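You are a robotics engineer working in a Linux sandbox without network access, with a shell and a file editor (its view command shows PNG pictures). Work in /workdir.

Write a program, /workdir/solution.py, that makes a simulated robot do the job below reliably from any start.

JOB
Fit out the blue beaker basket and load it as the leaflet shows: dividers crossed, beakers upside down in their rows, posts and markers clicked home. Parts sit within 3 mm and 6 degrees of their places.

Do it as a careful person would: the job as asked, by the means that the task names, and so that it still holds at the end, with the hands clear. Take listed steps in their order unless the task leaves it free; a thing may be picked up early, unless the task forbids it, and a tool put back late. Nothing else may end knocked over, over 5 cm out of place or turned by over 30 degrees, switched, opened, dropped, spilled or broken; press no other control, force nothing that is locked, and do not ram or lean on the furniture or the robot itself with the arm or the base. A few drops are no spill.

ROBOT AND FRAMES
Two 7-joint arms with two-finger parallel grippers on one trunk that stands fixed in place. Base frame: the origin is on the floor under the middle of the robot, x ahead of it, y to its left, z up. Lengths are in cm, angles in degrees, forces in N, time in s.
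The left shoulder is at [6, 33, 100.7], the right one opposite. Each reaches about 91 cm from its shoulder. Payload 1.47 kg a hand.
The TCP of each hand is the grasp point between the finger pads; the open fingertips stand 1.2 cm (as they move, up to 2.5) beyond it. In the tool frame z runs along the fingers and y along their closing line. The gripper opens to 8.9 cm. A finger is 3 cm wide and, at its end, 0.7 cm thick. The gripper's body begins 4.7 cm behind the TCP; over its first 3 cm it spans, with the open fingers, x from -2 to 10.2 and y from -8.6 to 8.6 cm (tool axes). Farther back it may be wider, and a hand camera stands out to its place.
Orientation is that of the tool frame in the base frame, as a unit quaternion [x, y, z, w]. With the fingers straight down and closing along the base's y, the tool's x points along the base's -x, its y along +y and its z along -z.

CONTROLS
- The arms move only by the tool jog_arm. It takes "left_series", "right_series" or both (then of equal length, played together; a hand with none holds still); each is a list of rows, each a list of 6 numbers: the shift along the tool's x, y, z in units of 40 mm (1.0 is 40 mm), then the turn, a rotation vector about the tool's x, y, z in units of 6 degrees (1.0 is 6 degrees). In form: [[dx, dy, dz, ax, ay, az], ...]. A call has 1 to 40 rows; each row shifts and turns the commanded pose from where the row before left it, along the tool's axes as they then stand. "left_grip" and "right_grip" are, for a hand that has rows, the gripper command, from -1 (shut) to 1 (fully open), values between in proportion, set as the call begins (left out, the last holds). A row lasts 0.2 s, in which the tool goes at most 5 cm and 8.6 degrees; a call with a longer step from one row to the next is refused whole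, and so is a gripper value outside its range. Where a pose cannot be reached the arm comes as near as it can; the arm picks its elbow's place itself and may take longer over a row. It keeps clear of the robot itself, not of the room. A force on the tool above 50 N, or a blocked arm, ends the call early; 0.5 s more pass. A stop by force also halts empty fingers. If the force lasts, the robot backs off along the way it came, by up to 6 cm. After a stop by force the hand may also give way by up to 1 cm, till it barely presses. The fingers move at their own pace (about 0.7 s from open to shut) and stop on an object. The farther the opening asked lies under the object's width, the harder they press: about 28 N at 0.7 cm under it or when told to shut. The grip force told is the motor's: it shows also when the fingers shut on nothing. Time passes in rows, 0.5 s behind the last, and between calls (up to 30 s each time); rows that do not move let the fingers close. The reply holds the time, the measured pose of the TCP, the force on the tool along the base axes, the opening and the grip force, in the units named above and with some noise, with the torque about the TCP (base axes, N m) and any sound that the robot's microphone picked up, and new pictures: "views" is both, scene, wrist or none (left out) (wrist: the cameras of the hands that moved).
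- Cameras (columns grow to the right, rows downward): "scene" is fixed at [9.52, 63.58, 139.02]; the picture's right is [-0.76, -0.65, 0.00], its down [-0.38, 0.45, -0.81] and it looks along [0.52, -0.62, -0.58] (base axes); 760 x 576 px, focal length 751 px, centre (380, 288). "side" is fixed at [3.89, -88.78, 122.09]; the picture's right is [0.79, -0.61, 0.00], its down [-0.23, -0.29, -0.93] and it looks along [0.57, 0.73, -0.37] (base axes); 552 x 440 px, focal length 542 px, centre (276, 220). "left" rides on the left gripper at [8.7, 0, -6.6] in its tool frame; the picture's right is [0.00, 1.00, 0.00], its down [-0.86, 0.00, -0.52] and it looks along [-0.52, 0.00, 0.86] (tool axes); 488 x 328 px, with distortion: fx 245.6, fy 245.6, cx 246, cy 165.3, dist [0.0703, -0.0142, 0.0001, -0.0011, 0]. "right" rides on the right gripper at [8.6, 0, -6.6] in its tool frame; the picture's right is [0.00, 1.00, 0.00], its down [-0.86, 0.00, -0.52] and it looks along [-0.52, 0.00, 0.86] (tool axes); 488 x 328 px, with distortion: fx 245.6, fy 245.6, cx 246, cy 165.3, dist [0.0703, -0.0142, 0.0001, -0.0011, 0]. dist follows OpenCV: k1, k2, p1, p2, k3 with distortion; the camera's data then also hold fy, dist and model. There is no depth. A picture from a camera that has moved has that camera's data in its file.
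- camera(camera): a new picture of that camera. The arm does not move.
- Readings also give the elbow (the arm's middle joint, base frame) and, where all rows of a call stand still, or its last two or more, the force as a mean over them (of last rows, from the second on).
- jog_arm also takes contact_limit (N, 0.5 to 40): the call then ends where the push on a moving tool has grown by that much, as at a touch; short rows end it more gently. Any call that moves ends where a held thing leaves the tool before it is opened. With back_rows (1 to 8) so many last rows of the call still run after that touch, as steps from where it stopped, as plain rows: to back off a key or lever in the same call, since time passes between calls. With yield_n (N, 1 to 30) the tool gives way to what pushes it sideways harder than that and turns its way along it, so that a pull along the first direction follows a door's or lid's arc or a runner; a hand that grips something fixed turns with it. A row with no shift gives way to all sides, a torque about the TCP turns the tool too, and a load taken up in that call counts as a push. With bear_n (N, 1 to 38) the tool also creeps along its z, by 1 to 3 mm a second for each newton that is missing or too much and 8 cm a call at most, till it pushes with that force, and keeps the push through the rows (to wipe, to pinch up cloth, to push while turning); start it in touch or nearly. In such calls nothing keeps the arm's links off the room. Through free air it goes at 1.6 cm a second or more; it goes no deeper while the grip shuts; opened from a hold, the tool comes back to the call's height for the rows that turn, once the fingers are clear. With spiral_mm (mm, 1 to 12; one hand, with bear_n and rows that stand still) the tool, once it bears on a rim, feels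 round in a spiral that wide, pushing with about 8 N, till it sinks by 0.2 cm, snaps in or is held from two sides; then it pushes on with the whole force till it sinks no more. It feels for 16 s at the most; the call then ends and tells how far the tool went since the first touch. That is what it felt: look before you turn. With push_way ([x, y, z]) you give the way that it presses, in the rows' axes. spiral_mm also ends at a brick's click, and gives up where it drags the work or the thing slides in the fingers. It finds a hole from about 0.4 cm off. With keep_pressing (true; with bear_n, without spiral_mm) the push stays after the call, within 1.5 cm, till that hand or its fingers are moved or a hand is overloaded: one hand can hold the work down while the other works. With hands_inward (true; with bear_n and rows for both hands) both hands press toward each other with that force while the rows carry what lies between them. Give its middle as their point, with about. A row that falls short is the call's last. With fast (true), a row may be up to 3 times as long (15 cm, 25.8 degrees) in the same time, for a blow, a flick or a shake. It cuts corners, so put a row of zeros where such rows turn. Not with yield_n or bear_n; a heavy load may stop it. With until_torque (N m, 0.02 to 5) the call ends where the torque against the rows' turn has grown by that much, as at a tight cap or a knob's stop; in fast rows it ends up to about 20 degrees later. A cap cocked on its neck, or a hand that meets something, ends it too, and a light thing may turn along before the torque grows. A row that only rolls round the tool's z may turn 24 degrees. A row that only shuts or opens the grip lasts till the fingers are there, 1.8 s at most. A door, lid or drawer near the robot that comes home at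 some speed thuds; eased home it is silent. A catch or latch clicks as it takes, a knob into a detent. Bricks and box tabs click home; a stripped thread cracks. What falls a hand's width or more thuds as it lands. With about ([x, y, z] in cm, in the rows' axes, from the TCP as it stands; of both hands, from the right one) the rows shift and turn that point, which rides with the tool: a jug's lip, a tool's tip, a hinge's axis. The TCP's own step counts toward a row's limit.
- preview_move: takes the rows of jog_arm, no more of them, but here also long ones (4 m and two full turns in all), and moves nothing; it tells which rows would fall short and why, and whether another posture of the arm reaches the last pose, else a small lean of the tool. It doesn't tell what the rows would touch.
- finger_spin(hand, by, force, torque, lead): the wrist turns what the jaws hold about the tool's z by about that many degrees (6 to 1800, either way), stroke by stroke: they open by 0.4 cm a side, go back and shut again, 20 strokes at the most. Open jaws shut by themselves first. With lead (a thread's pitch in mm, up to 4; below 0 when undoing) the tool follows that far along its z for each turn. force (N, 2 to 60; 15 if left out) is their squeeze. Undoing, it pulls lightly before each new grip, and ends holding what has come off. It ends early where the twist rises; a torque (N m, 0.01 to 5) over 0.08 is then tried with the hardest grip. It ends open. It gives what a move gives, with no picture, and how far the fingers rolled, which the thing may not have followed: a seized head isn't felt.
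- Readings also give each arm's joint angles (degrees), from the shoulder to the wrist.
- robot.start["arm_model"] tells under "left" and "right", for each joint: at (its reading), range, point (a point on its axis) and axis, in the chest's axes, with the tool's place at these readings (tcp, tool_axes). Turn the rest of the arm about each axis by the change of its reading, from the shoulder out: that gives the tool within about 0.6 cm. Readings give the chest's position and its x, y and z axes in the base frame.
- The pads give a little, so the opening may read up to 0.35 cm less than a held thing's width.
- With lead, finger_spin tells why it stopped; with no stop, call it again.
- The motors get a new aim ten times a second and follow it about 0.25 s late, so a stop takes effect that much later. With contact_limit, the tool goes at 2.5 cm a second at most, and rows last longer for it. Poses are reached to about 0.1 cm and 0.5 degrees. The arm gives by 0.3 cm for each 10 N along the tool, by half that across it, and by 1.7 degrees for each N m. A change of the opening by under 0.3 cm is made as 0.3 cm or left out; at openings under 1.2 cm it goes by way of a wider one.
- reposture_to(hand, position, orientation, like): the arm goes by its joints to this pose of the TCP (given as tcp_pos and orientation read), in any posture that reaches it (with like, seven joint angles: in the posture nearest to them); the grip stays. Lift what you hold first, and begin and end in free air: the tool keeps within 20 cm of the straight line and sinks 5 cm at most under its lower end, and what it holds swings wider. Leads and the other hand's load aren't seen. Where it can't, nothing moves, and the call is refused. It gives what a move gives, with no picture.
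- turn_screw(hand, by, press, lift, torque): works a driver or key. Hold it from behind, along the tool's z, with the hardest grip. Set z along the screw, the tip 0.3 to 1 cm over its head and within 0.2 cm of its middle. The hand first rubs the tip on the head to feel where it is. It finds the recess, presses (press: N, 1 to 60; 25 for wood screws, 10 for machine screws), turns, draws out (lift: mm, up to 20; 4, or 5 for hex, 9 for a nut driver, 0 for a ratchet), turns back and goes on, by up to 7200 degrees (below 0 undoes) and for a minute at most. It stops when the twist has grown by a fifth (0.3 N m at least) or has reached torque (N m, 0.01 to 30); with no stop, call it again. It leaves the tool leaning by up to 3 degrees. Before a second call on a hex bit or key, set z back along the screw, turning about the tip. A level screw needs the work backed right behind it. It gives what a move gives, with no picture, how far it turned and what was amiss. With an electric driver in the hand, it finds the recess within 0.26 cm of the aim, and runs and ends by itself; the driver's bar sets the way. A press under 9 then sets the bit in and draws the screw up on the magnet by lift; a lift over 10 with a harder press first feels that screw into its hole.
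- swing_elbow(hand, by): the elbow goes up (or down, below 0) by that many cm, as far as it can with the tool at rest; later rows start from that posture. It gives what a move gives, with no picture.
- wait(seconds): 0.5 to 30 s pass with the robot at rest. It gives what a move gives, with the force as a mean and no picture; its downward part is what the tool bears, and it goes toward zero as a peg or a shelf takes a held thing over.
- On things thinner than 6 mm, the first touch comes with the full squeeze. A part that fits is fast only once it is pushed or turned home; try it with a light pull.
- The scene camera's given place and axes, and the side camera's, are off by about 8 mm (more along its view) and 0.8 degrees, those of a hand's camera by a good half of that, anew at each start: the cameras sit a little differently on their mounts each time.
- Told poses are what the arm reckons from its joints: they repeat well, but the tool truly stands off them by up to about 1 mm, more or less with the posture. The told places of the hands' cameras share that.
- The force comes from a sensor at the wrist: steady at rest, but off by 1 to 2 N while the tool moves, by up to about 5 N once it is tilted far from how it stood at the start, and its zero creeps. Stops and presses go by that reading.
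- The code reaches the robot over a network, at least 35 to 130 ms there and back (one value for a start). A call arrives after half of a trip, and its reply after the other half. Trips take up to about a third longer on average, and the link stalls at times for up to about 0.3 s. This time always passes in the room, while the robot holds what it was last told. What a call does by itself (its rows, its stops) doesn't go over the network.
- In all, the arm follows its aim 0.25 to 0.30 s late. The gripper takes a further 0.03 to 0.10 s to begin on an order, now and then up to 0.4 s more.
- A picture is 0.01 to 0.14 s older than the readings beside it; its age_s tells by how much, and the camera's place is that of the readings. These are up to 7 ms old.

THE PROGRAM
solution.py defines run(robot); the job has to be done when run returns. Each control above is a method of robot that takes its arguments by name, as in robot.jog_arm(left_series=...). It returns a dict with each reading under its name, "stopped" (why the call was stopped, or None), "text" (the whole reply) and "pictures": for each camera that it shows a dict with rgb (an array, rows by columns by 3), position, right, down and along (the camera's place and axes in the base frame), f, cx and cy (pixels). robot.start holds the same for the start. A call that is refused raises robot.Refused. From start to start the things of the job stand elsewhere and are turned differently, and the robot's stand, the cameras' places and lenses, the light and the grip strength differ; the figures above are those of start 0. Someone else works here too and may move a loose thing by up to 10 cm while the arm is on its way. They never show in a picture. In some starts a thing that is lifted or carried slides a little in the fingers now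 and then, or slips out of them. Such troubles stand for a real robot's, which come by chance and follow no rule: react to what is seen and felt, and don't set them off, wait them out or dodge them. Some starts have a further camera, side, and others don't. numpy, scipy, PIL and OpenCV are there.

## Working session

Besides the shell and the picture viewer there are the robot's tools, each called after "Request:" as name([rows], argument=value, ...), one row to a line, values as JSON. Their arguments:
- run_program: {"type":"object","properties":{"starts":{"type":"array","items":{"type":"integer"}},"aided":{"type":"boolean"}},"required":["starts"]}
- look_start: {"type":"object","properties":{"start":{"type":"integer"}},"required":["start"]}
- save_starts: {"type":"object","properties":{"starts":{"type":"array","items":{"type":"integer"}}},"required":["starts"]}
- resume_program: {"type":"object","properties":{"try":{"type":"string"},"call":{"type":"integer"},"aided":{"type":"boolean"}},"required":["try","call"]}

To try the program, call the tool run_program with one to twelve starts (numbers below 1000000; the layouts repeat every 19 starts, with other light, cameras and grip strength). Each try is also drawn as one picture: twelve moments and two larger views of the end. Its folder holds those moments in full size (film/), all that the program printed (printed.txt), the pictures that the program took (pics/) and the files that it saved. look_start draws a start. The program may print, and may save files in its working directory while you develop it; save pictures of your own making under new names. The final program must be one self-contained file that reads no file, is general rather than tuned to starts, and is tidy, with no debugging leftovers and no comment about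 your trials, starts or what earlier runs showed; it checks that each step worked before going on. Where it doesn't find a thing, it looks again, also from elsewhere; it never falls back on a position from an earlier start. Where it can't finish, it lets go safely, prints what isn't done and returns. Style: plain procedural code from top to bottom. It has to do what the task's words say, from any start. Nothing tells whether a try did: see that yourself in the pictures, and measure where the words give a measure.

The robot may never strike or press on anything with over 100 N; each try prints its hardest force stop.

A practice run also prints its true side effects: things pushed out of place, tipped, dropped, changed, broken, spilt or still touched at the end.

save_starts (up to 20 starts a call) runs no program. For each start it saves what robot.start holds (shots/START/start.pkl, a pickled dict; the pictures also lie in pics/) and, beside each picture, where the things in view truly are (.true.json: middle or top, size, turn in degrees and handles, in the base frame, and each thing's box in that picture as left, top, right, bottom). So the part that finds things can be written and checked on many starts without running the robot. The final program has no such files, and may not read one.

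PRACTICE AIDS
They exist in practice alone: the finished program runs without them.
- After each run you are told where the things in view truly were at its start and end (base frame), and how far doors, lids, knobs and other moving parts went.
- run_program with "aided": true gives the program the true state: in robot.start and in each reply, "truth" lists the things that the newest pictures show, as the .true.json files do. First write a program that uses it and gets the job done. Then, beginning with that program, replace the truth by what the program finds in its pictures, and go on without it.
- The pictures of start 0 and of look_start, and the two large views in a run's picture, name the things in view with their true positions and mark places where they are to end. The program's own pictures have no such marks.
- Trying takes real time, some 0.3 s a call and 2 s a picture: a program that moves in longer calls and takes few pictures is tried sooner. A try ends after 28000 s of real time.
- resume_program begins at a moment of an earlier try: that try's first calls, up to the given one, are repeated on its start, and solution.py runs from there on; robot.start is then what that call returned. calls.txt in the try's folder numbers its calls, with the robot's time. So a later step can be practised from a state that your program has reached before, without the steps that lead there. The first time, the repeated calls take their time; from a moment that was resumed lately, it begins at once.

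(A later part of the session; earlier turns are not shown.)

```bash
cd /workdir && cat src/e_plan.py
```

```text
# ---------------------------------------------------------------- planning grips

# How high above its place a part is held for a last look, and how far off the hand stops before it takes one.
HOVER = {"divider": 6.8, "beaker": 6.8, "post": 4.0, "marker": 4.0}
APPROACH = 6.5
# For round parts: how far from an end the fingers cross the axis, how far their tips reach beyond it, and how far
# they may stand to one side of it. The first of each is the best.
ROUND_GRIPS = {"beaker": ((1.8, 0.9), (0.9,), ()),
               "post": ((2.8, 1.2), (1.1, 0.5, 0.0), (-0.5, 0.5)),
               "marker": ((0.7, 0.4), (0.7, 0.35, 0.0), (-0.35, 0.35, -0.7, 0.7))}


def places():
    """What goes where in the basket's frame, in the leaflet's order."""
    wanted = [("white divider", shift(x, 0, FLOOR) @ turn("z", 90)) for x in (GROOVE, -GROOVE)]
    wanted += [("yellow divider", shift(0, y, FLOOR)) for y in (-GROOVE, GROOVE)]
    wanted += [(kind, shift(x, y, FLOOR)) for kind, x in zip(BEAKERS, (CELL, 0, -CELL)) for y in (-CELL, 0, CELL)]
    wanted += [("post", shift(x, y, POST_FOOT)) for x in (SOCKET, -SOCKET) for y in (-SOCKET, SOCKET)]
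    wanted += [(kind, shift(STUD_X, y, TAB_TOP)) for kind, y in zip(MARKERS, (-STUD_Y, STUD_Y))]
    return [{"kind": kind, "pose": pose, "thing": None, "tries": 0} for kind, pose in wanted]


def round_holds(kind):
    """Ways to take a round part across its axis: the pose of the point between the fingertips, a cost,
    and whether the part can be put into the basket so."""
    depths, beyonds, asides = ROUND_GRIPS[family(kind)]
    top = HEIGHT[kind]
    heights = {top - depths[0]: 0, top - depths[1]: 0.9, top / 2: 0.3, depths[0]: 0.4, depths[1]: 1.0}
    for pitch, height, (rank, beyond) in itertools.product(range(-180, 180, 5), heights, enumerate(beyonds)):
        placing = abs(pitch) <= 60 and height >= top / 2
        if placing and (rank == 0 or abs(pitch) >= 30) or pitch % 15 == 0:
            for aside in (0,) + (asides if abs(pitch) <= 45 and rank == 0 and height > top / 2 else ()):
                tips = shift(aside, 0, height) @ pointing(0, pitch) @ shift(z=beyond)
                yield tips, heights[height] + 0.5 * rank + 0.7 * abs(aside), placing


def divider_holds(kind):
    """Ways to take a divider, told as for a round part: by its faces over any edge, or by its two long edges."""
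    top = HEIGHT[kind]
    edges = [(shift(x, 0, top), abs(x) / 3, abs(x) <= 2) for x in (0, -2, 2, -6.5, 6.5, -9.5, 9.5)]
    edges += [(upside_down(kind) @ shift(x, 0, top), 0.3 + abs(x) / 8, False) for x in (0, -3.5, 3.5, -7, 7, -10, 10)]
    edges += [(shift(12.03 * way, 0, top / 2) @ turn("y", 90 * way), 1.5, False) for way in (-1, 1)]
    for (edge, cost, placing), (depth, shallow) in itertools.product(edges, ((3.0, 0), (1.2, 0.9), (0.2, 2.0))):
        for pitch in range(-45, 46, 5 if placing else 15):
            yield edge @ shift(z=-depth) @ pointing(0, pitch) @ shift(z=1.1), cost + shallow, placing and depth > 1
    for x, side, pitch, beyond in itertools.product((0, -3.5, 3.5, -7, 7, -10, 10), (-90, 90), range(-40, 41, 20), (1.3, 0.45)):
        yield shift(x, 0, top / 2) @ turn("x", side) @ pointing(0, pitch) @ shift(z=beyond), 1.5 - beyond / 2, False


@functools.cache
def grips(kind):
    """All the ways to take a part. Each has the tool's pose in the part's frame, and the fingers' widths."""
    found = []
    for tips, cost, placing in (divider_holds if kind in DIVIDERS else round_holds)(kind):
        local = apply(inverse(tips), part_skin(kind))
        between = local[(np.abs(local[:, 0]) < 1.4) & (local[:, 2] < 0)]
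        width = round(2 * np.abs(between[:, 1]).max(), 1)
        pose = tips @ shift(z=-fingertips(width))
        if between[:, 2].min() > -6.0 and clearances([pose], PALM_SKIN, [new_thing(kind, np.eye(4))])[0] > 0.6:
            found.append({"pose": pose, "width": width, "open": round(max(width + 1.3, 2.2), 1), "cost": cost, "placing": placing})
    return found


@functools.cache
def twists(kind, step=10):
    """The turns about its own axis that leave a part as it was."""
    return np.array([turn("z", angle) for angle in range(0, 360, 180 if kind in DIVIDERS else step)])


def backed(tools, by):
    """Tool poses drawn back from what they grip: as nearly straight up as open fingers can slide along it."""
    tools = np.array(tools)
    closing = tools[..., :3, 1]
    way = (0, 0, 1) - closing * closing[..., 2:] - 2 * np.abs(closing[..., 2:]) * tools[..., :3, 2]
    tools[..., :3, 3] += by * unit(way)
    return tools


def tilt_cost(tools):
    tilt = apart(tools[..., :3, 2], np.array((0, 0, -1)))
    return np.where(tilt < 62, 0.5 * (tilt / 28) ** 2, np.inf)


def stances(job, hand, thing, poses, grip, things, tight=False):
    """The ways for a hand to come to a grip on a part that has one of some poses, and to go again. If it is `tight`,
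    the fingertips may touch what it lies on. Gives the part's pose turned to suit each, its cost, and the wrist's roll."""
    poses = (np.asarray(poses)[:, None] @ twists(thing["kind"])).reshape(-1, 4, 4)
    tools = poses @ grip["pose"]
    lever = poses[:, :3, :3] @ (middle(thing) - apply(grip["pose"], (0, 0, fingertips(grip["width"]) - 1)))
    costs = (tilt_cost(tools) + 0.15 * np.linalg.norm(lever[:, :2], axis=1)
             + np.maximum(arm_cost(job, hand, tools), arm_cost(job, hand, backed(tools, APPROACH))))
    for failed in job["failed"][hand]:
        distances = np.linalg.norm(tools[:, :3, 3] - failed[:3, 3], axis=1)
        costs += (distances < 4) + 3 * ((distances < 1.5) & (np.abs(tools[:, :3, 1] @ failed[:3, 1]) > 0.9))
    points, room = hand_skin(grip["open"]), np.full(len(tools), 9.0)
    first, least = (0.4, 0.08) if tight else (0, 0.25)
    for some, back, rise in [(points[::9], first, 0)] + [(points, back, 0) for back in (first, 1.5, 3.5, APPROACH)] + [(points, APPROACH, 3)]:
        left = np.isfinite(costs) & (room > least)
        if left.any():
            room[left] = np.minimum(room[left], clearances(raised(backed(tools[left], back), rise), some, things, 1.3))
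    costs = costs + np.where(room > least, np.maximum(1.3 - room, 0) ** 2, np.inf)
    usable = np.isfinite(costs)
    return poses[usable], costs[usable], arm_strain(job, hand, tools)[3][usable]


def least_tilt_cost(kind, poses, grip):
    return tilt_cost(np.asarray(poses)[:, None] @ twists(kind) @ grip["pose"]).min()


def ways_to_take(job, hand, thing, grip, things):
    """The stances for taking a part as it lies; they are kept until the next step of the work."""
    key = hand, id(grip), thing["pose"].tobytes(), sum(known["pose"] for known in things).tobytes()
    if key not in job["stances"]:
        job["stances"][key] = stances(job, hand, thing, [thing["pose"]], grip, without(things, thing), "fallen" in thing)
    return job["stances"][key]


def plan_move(job, choices, goals, things, hands=HANDS, placing=True):
    """The best way for one hand to take one of some parts and set it down at one of some poses, or None."""
    best, kind = {"cost": np.inf}, choices[0]["kind"]
    at_goal = things if len(choices) > 1 else without(things, choices[0])
    bounds = [(grip["cost"] + least_tilt_cost(kind, [thing["pose"] for thing in choices], grip), least_tilt_cost(kind, goals, grip), grip)
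              for grip in grips(kind) if grip["placing"] or not placing]
    for (to_take, to_put, grip), hand in itertools.product(sorted(bounds, key=lambda bound: bound[0] + bound[1]), hands):
        if to_take + to_put + 0.5 >= best["cost"]:
            break
        if len(choices) == 1 and not len(ways_to_take(job, hand, choices[0], grip, things)[0]):
            continue
        ends, end_costs, end_rolls = stances(job, hand, choices[0], goals, grip, at_goal, not placing)
        for thing in choices if len(ends) and to_take + end_costs.min() < best["cost"] else ():
            starts, start_costs, rolls = ways_to_take(job, hand, thing, grip, things)
            costs = (grip["cost"] + (start_costs + np.abs(rolls - present_roll(job, hand)) / 900)[:, None] + end_costs
                     + np.abs(rolls[:, None] - end_rolls) / 200 + np.linalg.norm(ends[:, :3, 3] - position(thing), axis=1) / 100)
            if costs.size and costs.min() < best["cost"]:
                first, last = np.unravel_index(costs.argmin(), costs.shape)
                best = {"cost": costs.min(), "hand": hand, "thing": thing, "grip": grip, "start": starts[first], "end": ends[last]}
    return best if np.isfinite(best["cost"]) else None


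def picks(job, thing, things):
    """All the ways to pick a part up, the best first."""
    found = []
    for grip, hand in itertools.product(grips(thing["kind"]), HANDS):
        if np.isfinite(least_tilt_cost(thing["kind"], [thing["pose"]], grip)):
            starts, costs, _ = ways_to_take(job, hand, thing, grip, things)
            if len(costs):
                found.append({"cost": grip["cost"] + costs.min(), "hand": hand, "thing": thing, "grip": grip,
                              "start": starts[costs.argmin()]})
    return sorted(found, key=lambda pick: pick["cost"])


def finishing_grips(job, hand, thing, goal):
    """The best grips with which a hand can put a part into its place, each with the whole cost of that."""
    found = []
    for grip in grips(thing["kind"]):
        if grip["placing"] and least_tilt_cost(thing["kind"], [goal], grip) < 1.4:
            costs = stances(job, hand, thing, [goal], grip, without(job["things"], thing))[1]
            if len(costs):
                found.append((grip["cost"] + costs.min(), grip))
    return sorted(found, key=lambda pair: pair[0])[:40]


def second_grips(kind, held, width, offers):
    """Of some grips and their costs, those that the other hand can take on a part while the first holds it with the
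    tool's pose `held` in the part's frame. Gives each with its pose turned to suit, the best first."""
    giver, found = [hand_at(held, width)], []
    for cost, grip in offers:
        tools = twists(kind, 30) @ grip["pose"]
        angles = apart(tools[:, :3, 2], held[:3, 2])
        room = np.where(np.abs(angles - 90) < 26, 9.0, 0)
        for step, ahead, away in ((9, 0, 0), (1, 0, 0), (1, 2, 0), (1, 4.5, 0), (1, 0, 2), (1, 0, 4.5)):
            left = room > 0.6
            if left.any():
                moved = shift(*(away * held[:3, 2])) @ tools[left] @ shift(z=-ahead)
                room[left] = np.minimum(room[left], clearances(moved, hand_skin(grip["open"])[::step], giver))
        costs = cost + 2 * np.maximum(1.6 - room, 0) ** 2 + ((angles - 85) / 25) ** 2
        found += [(costs[k], {**grip, "pose": tools[k]}) for k in np.flatnonzero(room > 0.6)]
    return sorted(found, key=lambda pair: pair[0])


def meetings(job, thing, tools):
    """Poses low over the table at which both hands can hold a part, given their poses in its frame; the best first."""
    left, right = (tools[hand][:3, 2] for hand in HANDS)
    up, side = -unit(left + right), unit(right - left)
    frame = shift(*(tools["left"][:3, 3] + tools["right"][:3, 3]) / 2)
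    frame[:3, :3] = np.c_[np.cross(side, up), side, up]
    choices = np.array(list(itertools.product((9, 15, 21), (-24, -12, 0, 12, 24), (7, 10, 13, 16, 19, 23), (-30, 0, 30), (0, -15))))
    poses = np.array([shift(job["table"]["pose"][0, 3] + x, y, job["level"] + z) @ turn("z", yaw) @ turn("y", pitch)
                      for x, y, z, yaw, pitch in choices]) @ inverse(frame)
    costs = choices[:, 2] / 6 + np.abs(choices[:, 3]) / 60 + np.abs(choices[:, 4]) / 30 + np.abs(choices[:, 0] - 15) / 12
    for hand in HANDS:
        costs += tilt_cost(poses @ tools[hand]) / 3
        costs += np.maximum(*(arm_cost(job, hand, poses @ tools[hand] @ shift(z=-back)) for back in (0, APPROACH)))
    points = np.concatenate([apply(tools[hand], hand_skin(6.0)[::3]) for hand in HANDS] + [part_skin(thing["kind"])[::3]])
    for k in np.argsort(costs)[:np.isfinite(costs).sum()]:
        if clearances([poses[k]], points, without(job["things"], thing))[0] > 2.2:
            yield poses[k]


def plan_pass(job, hand, thing, held, width, finishing, twice):
    """A grip for the other hand on a part that this one holds, with which it can put the part into its place or,
    with `twice`, hand it back for that. Gives the cost and the grip, or None."""
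    kind = thing["kind"]
    offers = [(grip["cost"], grip) for grip in grips(kind) if grip["cost"] < 1.3][::3] if twice else finishing[other(hand)]
    for cost, grip in second_grips(kind, held, width, offers)[:12]:
        if next(meetings(job, thing, {hand: held, other(hand): grip["pose"]}), None) is not None:
            if not twice or plan_pass(job, other(hand), thing, grip["pose"], grip["open"], finishing, False):
                return cost, grip
    return None


def plan_relay(job, thing, goal):
    """A way to pick a part up from which it can be passed from hand to hand and then put into its place, or None."""
    ways, best = picks(job, thing, job["things"]), {"cost": np.inf}
    finishing = {hand: finishing_grips(job, hand, thing, goal) for hand in HANDS if ways}
    for twice, count in ((False, 30), (True, 5)):
        for way in [way for way in ways if finishing[way["hand"] if twice else other(way["hand"])]][:count]:
            if way["cost"] + 5 * twice < best["cost"]:
                passed = plan_pass(job, way["hand"], thing, way["grip"]["pose"], way["grip"]["open"], finishing, twice)
                if passed and way["cost"] + passed[0] + 5 * twice < best["cost"]:
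                    best = {**way, "cost": way["cost"] + passed[0] + 5 * twice, "finishing": finishing}
    return best if np.isfinite(best["cost"]) else None


def spots(job, thing):
    """Some free level places on the tray and the table for a part to stand on, the most open ones first."""
    poses = on_table(job, 2.5, 0)
    inset = apply(inverse(job["table"]["pose"]), poses[:, :3, 3])
    poses = poses[(inset[:, 0] > 4) & (np.abs(inset[:, 1] + TABLE_LENGTH / 2) < TABLE_LENGTH / 2 - 7)]
    for tray in [thing for thing in job["things"] if thing["kind"] == "tray"]:
        poses = np.r_[poses, [tray["pose"] @ shift(x, y) for x in (-9, 0, 9) for y in (-8.2, 0, 8.2)]]
    others, radius = without(job["things"], thing), max(thing["shape"][0]["high"][0] + 0.4, 2.5)
    column = skin([revolved([(radius, 0.2), (radius + 1, 4), (radius + 1, 10)], sides=12)], 1.5)
    poses = poses[clearances(poses, column, others) > 0.1]
    openness = np.minimum(gaps(poses[:, :3, 3] + (0, 0, 5), without(others, job["table"]), 12), 12)
    to_edge = np.minimum(apply(inverse(job["table"]["pose"]), poses[:, :3, 3])[:, 0], 10)
    return peaks(poses, 20 + openness + to_edge - np.linalg.norm(poses[:, :3, 3] - position(thing), axis=1) / 8, 7, 10)


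def plan_aside(job, thing, goal=None, later=None):
    """A way to stand a beaker or a marker on a free spot. If there is a goal, it has to be able to go there from that
    spot, among the things as they are or as they will be `later`."""
    free = spots(job, thing) if thing["kind"] in BEAKERS + MARKERS else []
    for _ in range(3):
        plan = plan_move(job, [thing], free, job["things"], placing=False) if free else None
        if not plan or goal is None:
            return plan
        if plan_move(job, [new_thing(thing["kind"], plan["end"])], [goal], without(later or job["things"], thing)):
            return plan
        free = [spot for spot in free if np.linalg.norm(spot[:3, 3] - plan["end"][:3, 3]) > 9]
    return None


def plan_laying(job, thing):
    """A way to lay a round part on its side on an open spot, with its top toward the robot."""
    radius = thing["shape"][0]["high"][0]
    goals = [shift(*spot[:3, 3]) @ shift(z=radius) @ turn("z", yaw) @ turn("y", 90) @ shift(*-middle(thing))
             for spot in spots(job, thing)[:3] for yaw in (150, 180, 210)]
    return plan_move(job, [thing], goals, job["things"], placing=False) if goals and thing["kind"] not in DIVIDERS else None
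```

```bash
cd /workdir && cat src/g_work.py
```

```text
# ---------------------------------------------------------------- taking and placing

def holds(job, hand):
    """Whether the fingers are as far apart as the held part is wide."""
    width = job["held"][hand]["grip"]["width"]
    return max(0.15, width - 0.65) < opening(job, hand) < width + 0.9


def close_on(job, hand, thing, grip):
    """Shut the fingers on a part, which centres itself between them. Tells whether they hold it."""
    miss = as_step(inverse(tool(job, hand)) @ thing["pose"] @ grip["pose"])
    set_fingers(job, hand, 0)
    thing["in hand"], thing["grip"] = nudge(miss * (1, 0, 1, 0, 1, 0)) @ inverse(grip["pose"]), grip
    job["held"][hand] = thing
    return holds(job, hand)


def let_go(job, hand):
    """Open the fingers and draw them back."""
    thing, job["held"][hand] = job["held"][hand], None
    set_fingers(job, hand, thing["grip"]["open"])
    glide(job, hand, [backed(job["aim"][hand], 4.5)], 1.2)


def take(job, plan):
    """Check that a part is where it was seen, grip it and lift it. Tells what went wrong, or None."""
    hand, thing, grip = plan["hand"], plan["thing"], plan["grip"]
    fallen = "fallen" in thing
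    thing["pose"] = thing["came from"] = plan["start"]
    vacate(job, thing)
    watched = thing["kind"] in DIVIDERS and hand == "right" and not fallen
    if not watched:
        park(job, other(hand))
    set_fingers(job, hand, grip["open"])
    job["failed"][hand].append(thing["pose"] @ grip["pose"])
    trouble = travel(job, hand, backed(thing["pose"] @ grip["pose"], APPROACH))
    if trouble or not in_reach(job, hand, [thing["pose"] @ grip["pose"]]):
        return trouble or NO_WAY
    if watched:
        stand_by(job, "left", thing["kind"])
    before, picture = position(thing), snap(job, hand)
    spread = (0.3, 0.3, 0.06, 1.0, 1.0, 1.0) if fallen else (0.3, 0.3, 0, 0, 0, 1.0 if thing["kind"] in DIVIDERS else 0)
    if showing(thing, [picture], job["things"], 20):
        match = fit(thing, [picture], job["things"], spread, (8, 5, 3, 2))
        if match < (0.25 if fallen else 0.4) or np.linalg.norm(position(thing) - before) > 0.6:
            return "not where it was seen"
    pose = thing["pose"] @ grip["pose"]
    touched = glide(job, hand, [backed(pose, 4.0), backed(pose, -0.15 if fallen else 0)], 0.4, contact_limit=4)
    if touched and np.linalg.norm(tool(job, hand)[:3, 3] - pose[:3, 3]) > (0.9 if fallen else 0.5):
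        glide(job, hand, [backed(pose, APPROACH)], 1.2)
        return "the fingers met something"
    if close_on(job, hand, thing, grip):
        glide(job, hand, [raised(job["aim"][hand], 3.0)], 0.6)
    if not holds(job, hand):
        return "lost"
    if thing["kind"] in MARKERS and opening(job, hand) > grip["width"] + 0.14:
        return "askew in the fingers"
    job["failed"][hand].pop()
    return None


def stand_by(job, hand, kind):
    """Bring a hand to where its camera sees both the basket and a part that hangs over it, a divider from its side."""
    yaw = 10 if kind == "white divider" else 50
    go_and_face(job, hand, job["basket"]["pose"][:3, 3] + (0, 0, 7), 38, -yaw if hand == "left" else yaw, 20)


def measure_in_hand(job, hand, pictures):
    """Find how a part sits in the fingers, where it may have slid or swung, if the pictures show it well enough."""
    thing, frame = job["held"][hand], tool(job, hand) @ shift(z=1.2)
    frame = frame @ turn("y", np.degrees(np.arctan2(frame[2, 0], frame[2, 2])))
    loosely = (0.3, 0.03, 0.4, 0.3, 4.0 if "fallen" in thing else 1.5, 0.3)
    spread = loosely if "fallen" in thing or len(pictures) > 1 else (0.05, 0.03, 0.2, 0.3, 0.6, 0.3)
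    others, tries = without(job["things"], thing), [dict(thing)]
    marks = [fit(tries[0], pictures, others, spread, (10, 6, 3, 2), frame)]
    if marks[0] < 0.5:
        slides = np.arange(-2, 2.1, 0.4)
        steps = [(x, 0, z, 0, angle, 0) for x in slides for z in slides for angle in range(-45, 46, 3)]
        tries.append({**thing, "pose": best_pose(thing, frame @ nudge(steps) @ inverse(frame) @ thing["pose"], pictures, others, 0.3)})
        marks.append(fit(tries[1], pictures, others, loosely, (6, 4, 3, 2), frame) - 0.2)
    if max(marks) > 0.25:
        thing["pose"] = tries[np.argmax(marks)]["pose"]
        thing["in hand"] = inverse(tool(job, hand)) @ thing["pose"]


def look_before_placing(job, hand, from_both):
    """Measure the basket and the part that hangs over it, with the other hand's camera too if need be.
    Tells whether the basket was found."""
    pictures = [snap(job, hand)]
    found = follow_basket(job, pictures)
    if from_both or not found:
        stand_by(job, other(hand), job["held"][hand]["kind"])
        side, basket = snap(job, other(hand)), dict(job["basket"])
        side["own"].append(hand_at(tool(job, hand), opening(job, hand)))
        pictures.append(side)
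        if not found:
            found = find_basket_again(job, pictures)
        elif fit(basket, [side], without(job["things"], job["basket"]), [0.2] * 6) > 0.5:
            side["pose"] = job["basket"]["pose"] @ inverse(basket["pose"]) @ side["pose"]
    measure_in_hand(job, hand, pictures)
    return found


def carry(job, hand, pose):
    """Bring the held part to a pose. Tells what went wrong, or None."""
    trouble = travel(job, hand, pose @ inverse(job["held"][hand]["in hand"]))
    return trouble if holds(job, hand) else "lost"


def lead(job, hand, pose, step, limit):
    """Lead the held part straight to a pose, or until it touches. Tells why it stopped short, or None."""
    return glide(job, hand, [pose @ inverse(job["held"][hand]["in hand"])], step, contact_limit=limit)


def height_over(job, hand, goal):
    return job["held"][hand]["pose"][2, 3] - goal[2, 3]


def ease_off(job, hand):
    """Stop pressing down."""
    if np.linalg.norm(force(job, hand)) > 4:
        glide(job, hand, [tool(job, hand)], 0.5)


def seat_beaker(job, hand, goal, attempt):
    """Stand a beaker on the basket's floor; do it over if the arm has come down a little to one side."""
    aim = goal
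    for _ in range(3):
        if lead(job, hand, raised(aim, 0.8), 0.5, 4) or not lead(job, hand, raised(aim, -0.7), 0.2, 3):
            break
        miss = position(job["held"][hand])[:2] - goal[:2, 3]
        if np.linalg.norm(miss) < 0.09:
            break
        aim = shift(*-0.7 * miss) @ aim
    return height_over(job, hand, goal) < 0.6


def seat_divider(job, hand, goal, attempt):
    """A white divider has square corners and little play: one corner goes into its groove first and up to the wall."""
    rim, play = WALL_TOP - FLOOR, 0.45 if attempt % 3 else 0.2
    goal = goal @ shift(0, (0, 0, 0.12, -0.12)[attempt % 4])
    if job["held"][hand]["kind"] == "white divider":
        way = np.sign(goal[1, 0] * (goal[0, 3] - job["basket"]["pose"][0, 3]))
        corner = shift(12.03 * way)
        tilt = corner @ turn("y", 3 * way) @ inverse(corner)
        for rise in (rim + 0.8, rim - 0.7):
            if lead(job, hand, goal @ shift(-play * way, 0, rise) @ tilt, 0.4, 4):
                return False
        lead(job, hand, goal @ shift(play * way, 0, rim - 0.7) @ tilt, 0.1, 4)
        goal = goal @ shift((play - 0.1) * way)
        if lead(job, hand, raised(goal, rim - 0.7), 0.15, 4):
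            return False
    if not lead(job, hand, raised(goal, 0.8), 0.3, 7):
        lead(job, hand, raised(goal, -0.5), 0.15, 5)
    return height_over(job, hand, goal) < 0.35


def click_home(job, hand, goal, attempt):
    """Set a post into its socket or a marker onto its stud, feeling for it if need be, and push until it snaps."""
    job["heard"], entered = "", 1.8 if job["held"][hand]["kind"] == "post" else 0.9
    lead(job, hand, raised(goal, 0.3), 0.25, 10)
    if height_over(job, hand, goal) > entered and attempt > 1:
        jog(job, hand, [[0.0] * 6] * 3, bear_n=10, spiral_mm=4, push_way=(-tool(job, hand)[2, :3]).tolist())
        job["aim"][hand] = tool(job, hand)
    for _ in range(7):
        going_in = holds(job, hand) and -0.9 < height_over(job, hand, goal) < entered
        if "snap" in job["heard"] or not going_in or force(job, hand)[2] > 28:
            break
        glide(job, hand, [raised(job["aim"][hand], -0.45)], 0.15)
    return "snap" in job["heard"]


def press_home(job, hand, thing):
    """Where the grip is too weak for the snap, let go and push on the part's top with the shut fingers."""
    let_go(job, hand)
    set_fingers(job, hand, 0)
    top = shift(*apply(thing["pose"], (0, 0, HEIGHT[thing["kind"]]))) @ pointing(heading(job["aim"][hand]), 0)
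    if not glide(job, hand, [raised(top, fingertips(0) + 2.5)], 1.0):
        glide(job, hand, [raised(top, fingertips(0) - 3.0)], 0.2, contact_limit=35)
    glide(job, hand, [raised(job["aim"][hand], 4.0)], 1.2)
    return "snap" in job["heard"]


def put(job, hand, place, twist):
    """Take the held part to its place, turned about its axis by `twist`, and seat it. Tells what went wrong, or None."""
    thing = job["held"][hand]
    seat = {"divider": seat_divider, "beaker": seat_beaker}.get(family(thing["kind"]), click_home)
    trouble = None
    for attempt in range(6):
        above = raised(goal_of(job, place) @ twist, HOVER[family(thing["kind"])])
        if trouble == "not seated":
            glide(job, hand, [above @ inverse(thing["in hand"])], 0.8)
        trouble = carry(job, hand, above)
        if trouble:
            return trouble
        found = look_before_placing(job, hand, thing["kind"] in DIVIDERS or attempt > 1)
        if not (found and holds(job, hand)):
            return "lost" if found else "basket not found"
        goal = goal_of(job, place) @ twist
        if clearances([goal @ inverse(thing["in hand"])], hand_skin(thing["grip"]["width"]), without(job["things"], thing))[0] < -0.3:
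            return "askew in the fingers"
        if np.linalg.norm(position(thing)[:2] - goal[:2, 3]) > 1.0 or lean(thing["pose"]) > 6:
            continue
        seated = seat(job, hand, goal, attempt)
        ease_off(job, hand)
        if not holds(job, hand):
            return "lost"
        if seated:
            let_go(job, hand)
            return finish(job, hand, thing, place)
        if seat is click_home and attempt > 1 and height_over(job, hand, goal) < 0.3:
            thing["pose"] = goal
            return finish(job, hand, thing, place) if press_home(job, hand, thing) else "no click"
        trouble = "not seated"
    return trouble or "basket keeps moving"


def finish(job, hand, thing, place):
    """Enter a seated part as being in its place; a beaker only if a picture shows it well within the limits there."""
    thing.pop("fallen", None)
    if thing["kind"] not in BEAKERS:
        thing["pose"], place["thing"] = goal_of(job, place), thing
        return None
    picture = snap(job, hand)
    follow_basket(job, [picture])
    thing["pose"] = shift(*position(thing)[:2], goal_of(job, place)[2, 3])
    if fit(thing, [picture], job["things"], (0.3, 0.3, 0, 0, 0, 0), (6, 4, 2, 2)) < 0.35:
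        return "not standing in its cell"
    check_beakers(job)
    return None


def set_down(job, hand, pose):
    """Lower the held part at a pose until it touches, and let it go. Tells what went wrong, or None."""
    thing = job["held"][hand]
    trouble = carry(job, hand, raised(pose, 3.0))
    if trouble:
        return trouble
    measure_in_hand(job, hand, [snap(job, hand)])
    lead(job, hand, raised(pose, -1.0), 0.2, 3)
    let_go(job, hand)
    if lean(pose) > 1 or np.linalg.norm(thing["pose"][:3, 3] - pose[:3, 3]) > 0.7:
        return "laid down"
    thing["pose"] = shift(*position(thing)[:2], pose[2, 3])
    thing.pop("fallen", None)
    return None


def give_up_hold(job, hand):
    """Free a hand after trouble: put what it holds back where it came from, or else down where it is."""
    thing = job["held"][hand]
    if holds(job, hand):
        glide(job, hand, [raised(job["aim"][hand], 3.0)], 0.8)
        carry(job, hand, raised(thing["came from"], 3.0))
    if holds(job, hand):
        drop = apply(thing["pose"], part_skin(thing["kind"]))[:, 2].min() - job["level"]
        lead(job, hand, raised(thing["pose"], -drop - 0.5), 0.3, 3)
    let_go(job, hand)


def hand_over(job, giver, finishing):
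    """Pass the held part to the other hand. Tells what went wrong, or None."""
    taker, thing = other(giver), job["held"][giver]
    held = inverse(thing["in hand"])
    passed = next(filter(None, (plan_pass(job, giver, thing, held, thing["grip"]["open"], finishing, twice) for twice in (False, True))), None)
    if passed is None:
        return "no way to pass it on"
    grip = passed[1]
    set_fingers(job, taker, grip["open"])
    trouble = "no place to meet"
    for pose in itertools.islice(meetings(job, thing, {giver: held, taker: grip["pose"]}), 0, 40, 8):
        park(job, taker)
        trouble = carry(job, giver, pose) or travel(job, taker, pose @ grip["pose"] @ shift(z=-APPROACH - 1))
        if trouble in (None, "lost"):
            break
    if trouble:
        return trouble
    pictures = [snap(job, hand) for hand in HANDS]
    for picture, hand in zip(pictures, HANDS[::-1]):
        picture["own"].append(hand_at(tool(job, hand), opening(job, hand)))
    if not holds(job, giver):
        return "lost"
    measure_in_hand(job, giver, pictures)
    pose = thing["pose"] @ grip["pose"]
    if glide(job, taker, [pose @ shift(z=-5), pose], 0.5, contact_limit=4) or not close_on(job, taker, dict(thing), grip):
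        job["held"][taker] = None
        set_fingers(job, taker, grip["open"])
        glide(job, taker, [pose @ shift(z=-APPROACH)], 1.2)
        return "the other hand missed it"
    job["held"][giver] = None
    set_fingers(job, giver, thing["grip"]["open"])
    thing.update(job["held"][taker])
    job["held"][taker] = thing
    glide(job, giver, [job["aim"][giver] @ shift(z=-APPROACH)], 1.2)
    park(job, giver)
    return None if holds(job, taker) else "lost"


def relay(job, plan, place):
    """Pick a part up, pass it from hand to hand until one can place it, and place it. Tells what went wrong, or None."""
    hand, thing = plan["hand"], plan["thing"]
    trouble = take(job, plan)
    for _ in range(3):
        trouble = trouble or hand_over(job, hand, plan["finishing"])
        if trouble:
            return trouble
        hand, goal = other(hand), goal_of(job, place)
        ends, costs, _ = stances(job, hand, thing, [goal], thing["grip"], without(job["things"], thing))
        if thing["grip"]["placing"] and len(ends):
            return put(job, hand, place, inverse(goal) @ ends[costs.argmin()])
    return "no grip to place it with"


def move(job, plan):
    return take(job, plan) or set_down(job, plan["hand"], plan["end"])


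def in_the_way(job, place):
    """The loose parts that take up room in a place or over it."""
    points = apply(goal_of(job, place), part_skin(place["kind"]))
    points = np.concatenate([points + (0, 0, rise) for rise in (0, 3, 6)])
    return [thing for thing in loose(job) if gaps(points, [thing]).min() < 0.3]


def neighbours(job, thing):
    """The beakers and loose markers that stand close around a part, the nearest first."""
    movable = [near for near in without(job["things"], thing) if near["kind"] in BEAKERS]
    movable += [near for near in without(loose(job), thing) if near["kind"] in MARKERS]
    distances = [gaps(apply(thing["pose"], part_skin(thing["kind"])), [near], 6.0).min() for near in movable]
    return [movable[k] for k in np.argsort(distances) if distances[k] < 5]


def hemmed_in(job):
    """A way to move a marker aside that the hands could no longer get at once the posts are in, or None."""
    later = without(job["things"], *loose(job, "post"))
    later += [new_thing("post", goal_of(job, place)) for place in job["places"] if place["kind"] == "post"]
    for place in job["places"]:
        for marker in loose(job, place["kind"]) if place["kind"] in MARKERS else ():
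            direct = plan_move(job, [marker], [goal_of(job, place)], later)
            if not direct or direct["cost"] > 6:
                plan = plan_aside(job, marker, goal_of(job, place), later)
                if plan:
                    return plan
    return None


def work_on(job, place):
    """One step toward filling a place. Gives the part that it dealt with, and what went wrong or None."""
    job["stances"] = {}
    blockers, choices, goal = in_the_way(job, place), loose(job, place["kind"]), goal_of(job, place)
    plan = hemmed_in(job) if place["kind"] == "post" and len(choices) == 4 and place["tries"] < 3 else None
    if plan:
        return plan["thing"], move(job, plan)
    for blocker in blockers:
        if blocker["kind"] != place["kind"] or len(blockers) > 1:
            plan = plan_aside(job, blocker) or plan_laying(job, blocker)
            if plan:
                return blocker, move(job, plan)
    fallen = [thing for thing in choices if "fallen" in thing]
    choices = [thing for thing in blockers if thing["kind"] == place["kind"]][:1] or fallen[:1] or choices
    if not choices:
        place["tries"] += 2
        return None, "not found"
    plan = plan_move(job, choices, [goal], job["things"], ("right",)) if place["kind"] in DIVIDERS else None
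    plan = plan or plan_move(job, choices, [goal], job["things"])
    if plan and (plan["cost"] < 7 or "fallen" not in plan["thing"]):
        return plan["thing"], take(job, plan) or put(job, plan["hand"], place, inverse(goal) @ plan["end"])
    return rescue(job, choices[0], place, plan)


def rescue(job, thing, place, direct):
    """One step for a part that no hand can well take straight to its place. Gives the same as work_on."""
    goal = goal_of(job, place)
    plan = plan_aside(job, thing, goal)
    if plan:
        return thing, move(job, plan)
    plan = plan_relay(job, thing, goal) if thing["kind"] not in MARKERS else None
    if plan:
        return thing, relay(job, plan, place)
    if direct:
        return thing, take(job, direct) or put(job, direct["hand"], place, inverse(goal) @ direct["end"])
    plan = plan_laying(job, thing)
    plan = plan or next(filter(None, (plan_aside(job, neighbour) for neighbour in neighbours(job, thing))), None)
    if plan:
        return plan["thing"], move(job, plan)
    place["tries"] += 2
    return thing, "out of reach"


def recover(job, thing, place):
    """After trouble with a part: free the hands, and find out how things stand."""
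    for hand in HANDS:
        if job["held"][hand] is not None:
            give_up_hold(job, hand)
    if thing is not None:
        forget(job, thing)
    look_again(job, job["last seen"].get((thing or place)["kind"], job["centre"]), 20 * (place["tries"] % 3))


def fill_places(job):
    """Work on the first open place until it is filled or has been tried too often, and so on."""
    while True:
        place = next((place for place in job["places"] if place["thing"] is None and place["tries"] < MOST_TRIES), None)
        if place is None:
            return
        while place["thing"] is None and place["tries"] < MOST_TRIES:
            place["tries"] += 1
            try:
                thing, trouble = work_on(job, place)
            except job["robot"].Refused as refusal:
                thing, trouble = None, str(refusal)
            if trouble:
                print(f"{place['kind']}: {trouble}")
            if trouble and (trouble != NO_WAY or any(job["held"].values())):
                recover(job, thing, place)


def run(robot):
    job = {"robot": robot, "readings": dict(robot.start), "heard": "", "balance": {}, "things": [], "places": places(),
           "held": dict.fromkeys(HANDS), "failed": {hand: [] for hand in HANDS}, "last seen": {}, "chance": np.random.default_rng(0)}
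    job["aim"] = {hand: tool(job, hand) for hand in HANDS}
    job["mount"] = {hand: inverse(tool(job, hand)) @ told_pose(robot.start["pictures"][hand]) for hand in HANDS}
    job["shoulder"] = {hand: np.add(robot.start["chest position"], robot.start["arm_model"][hand]["point"][1]) for hand in HANDS}
    if survey(job):
        for _ in range(3):
            fill_places(job)
            pictures = look_about(job, OVERVIEWS)
            follow_basket(job, pictures)
            check_known(job, pictures)
            check_beakers(job)
            if all(place["thing"] is not None or place["tries"] >= MOST_TRIES for place in job["places"]):
                break
    for hand in HANDS:
        park(job, hand)
    undone = [place["kind"] for place in job["places"] if place["thing"] is None]
    print("Not done: " + ", ".join(undone) if undone else "The basket is fitted out and loaded.")
```

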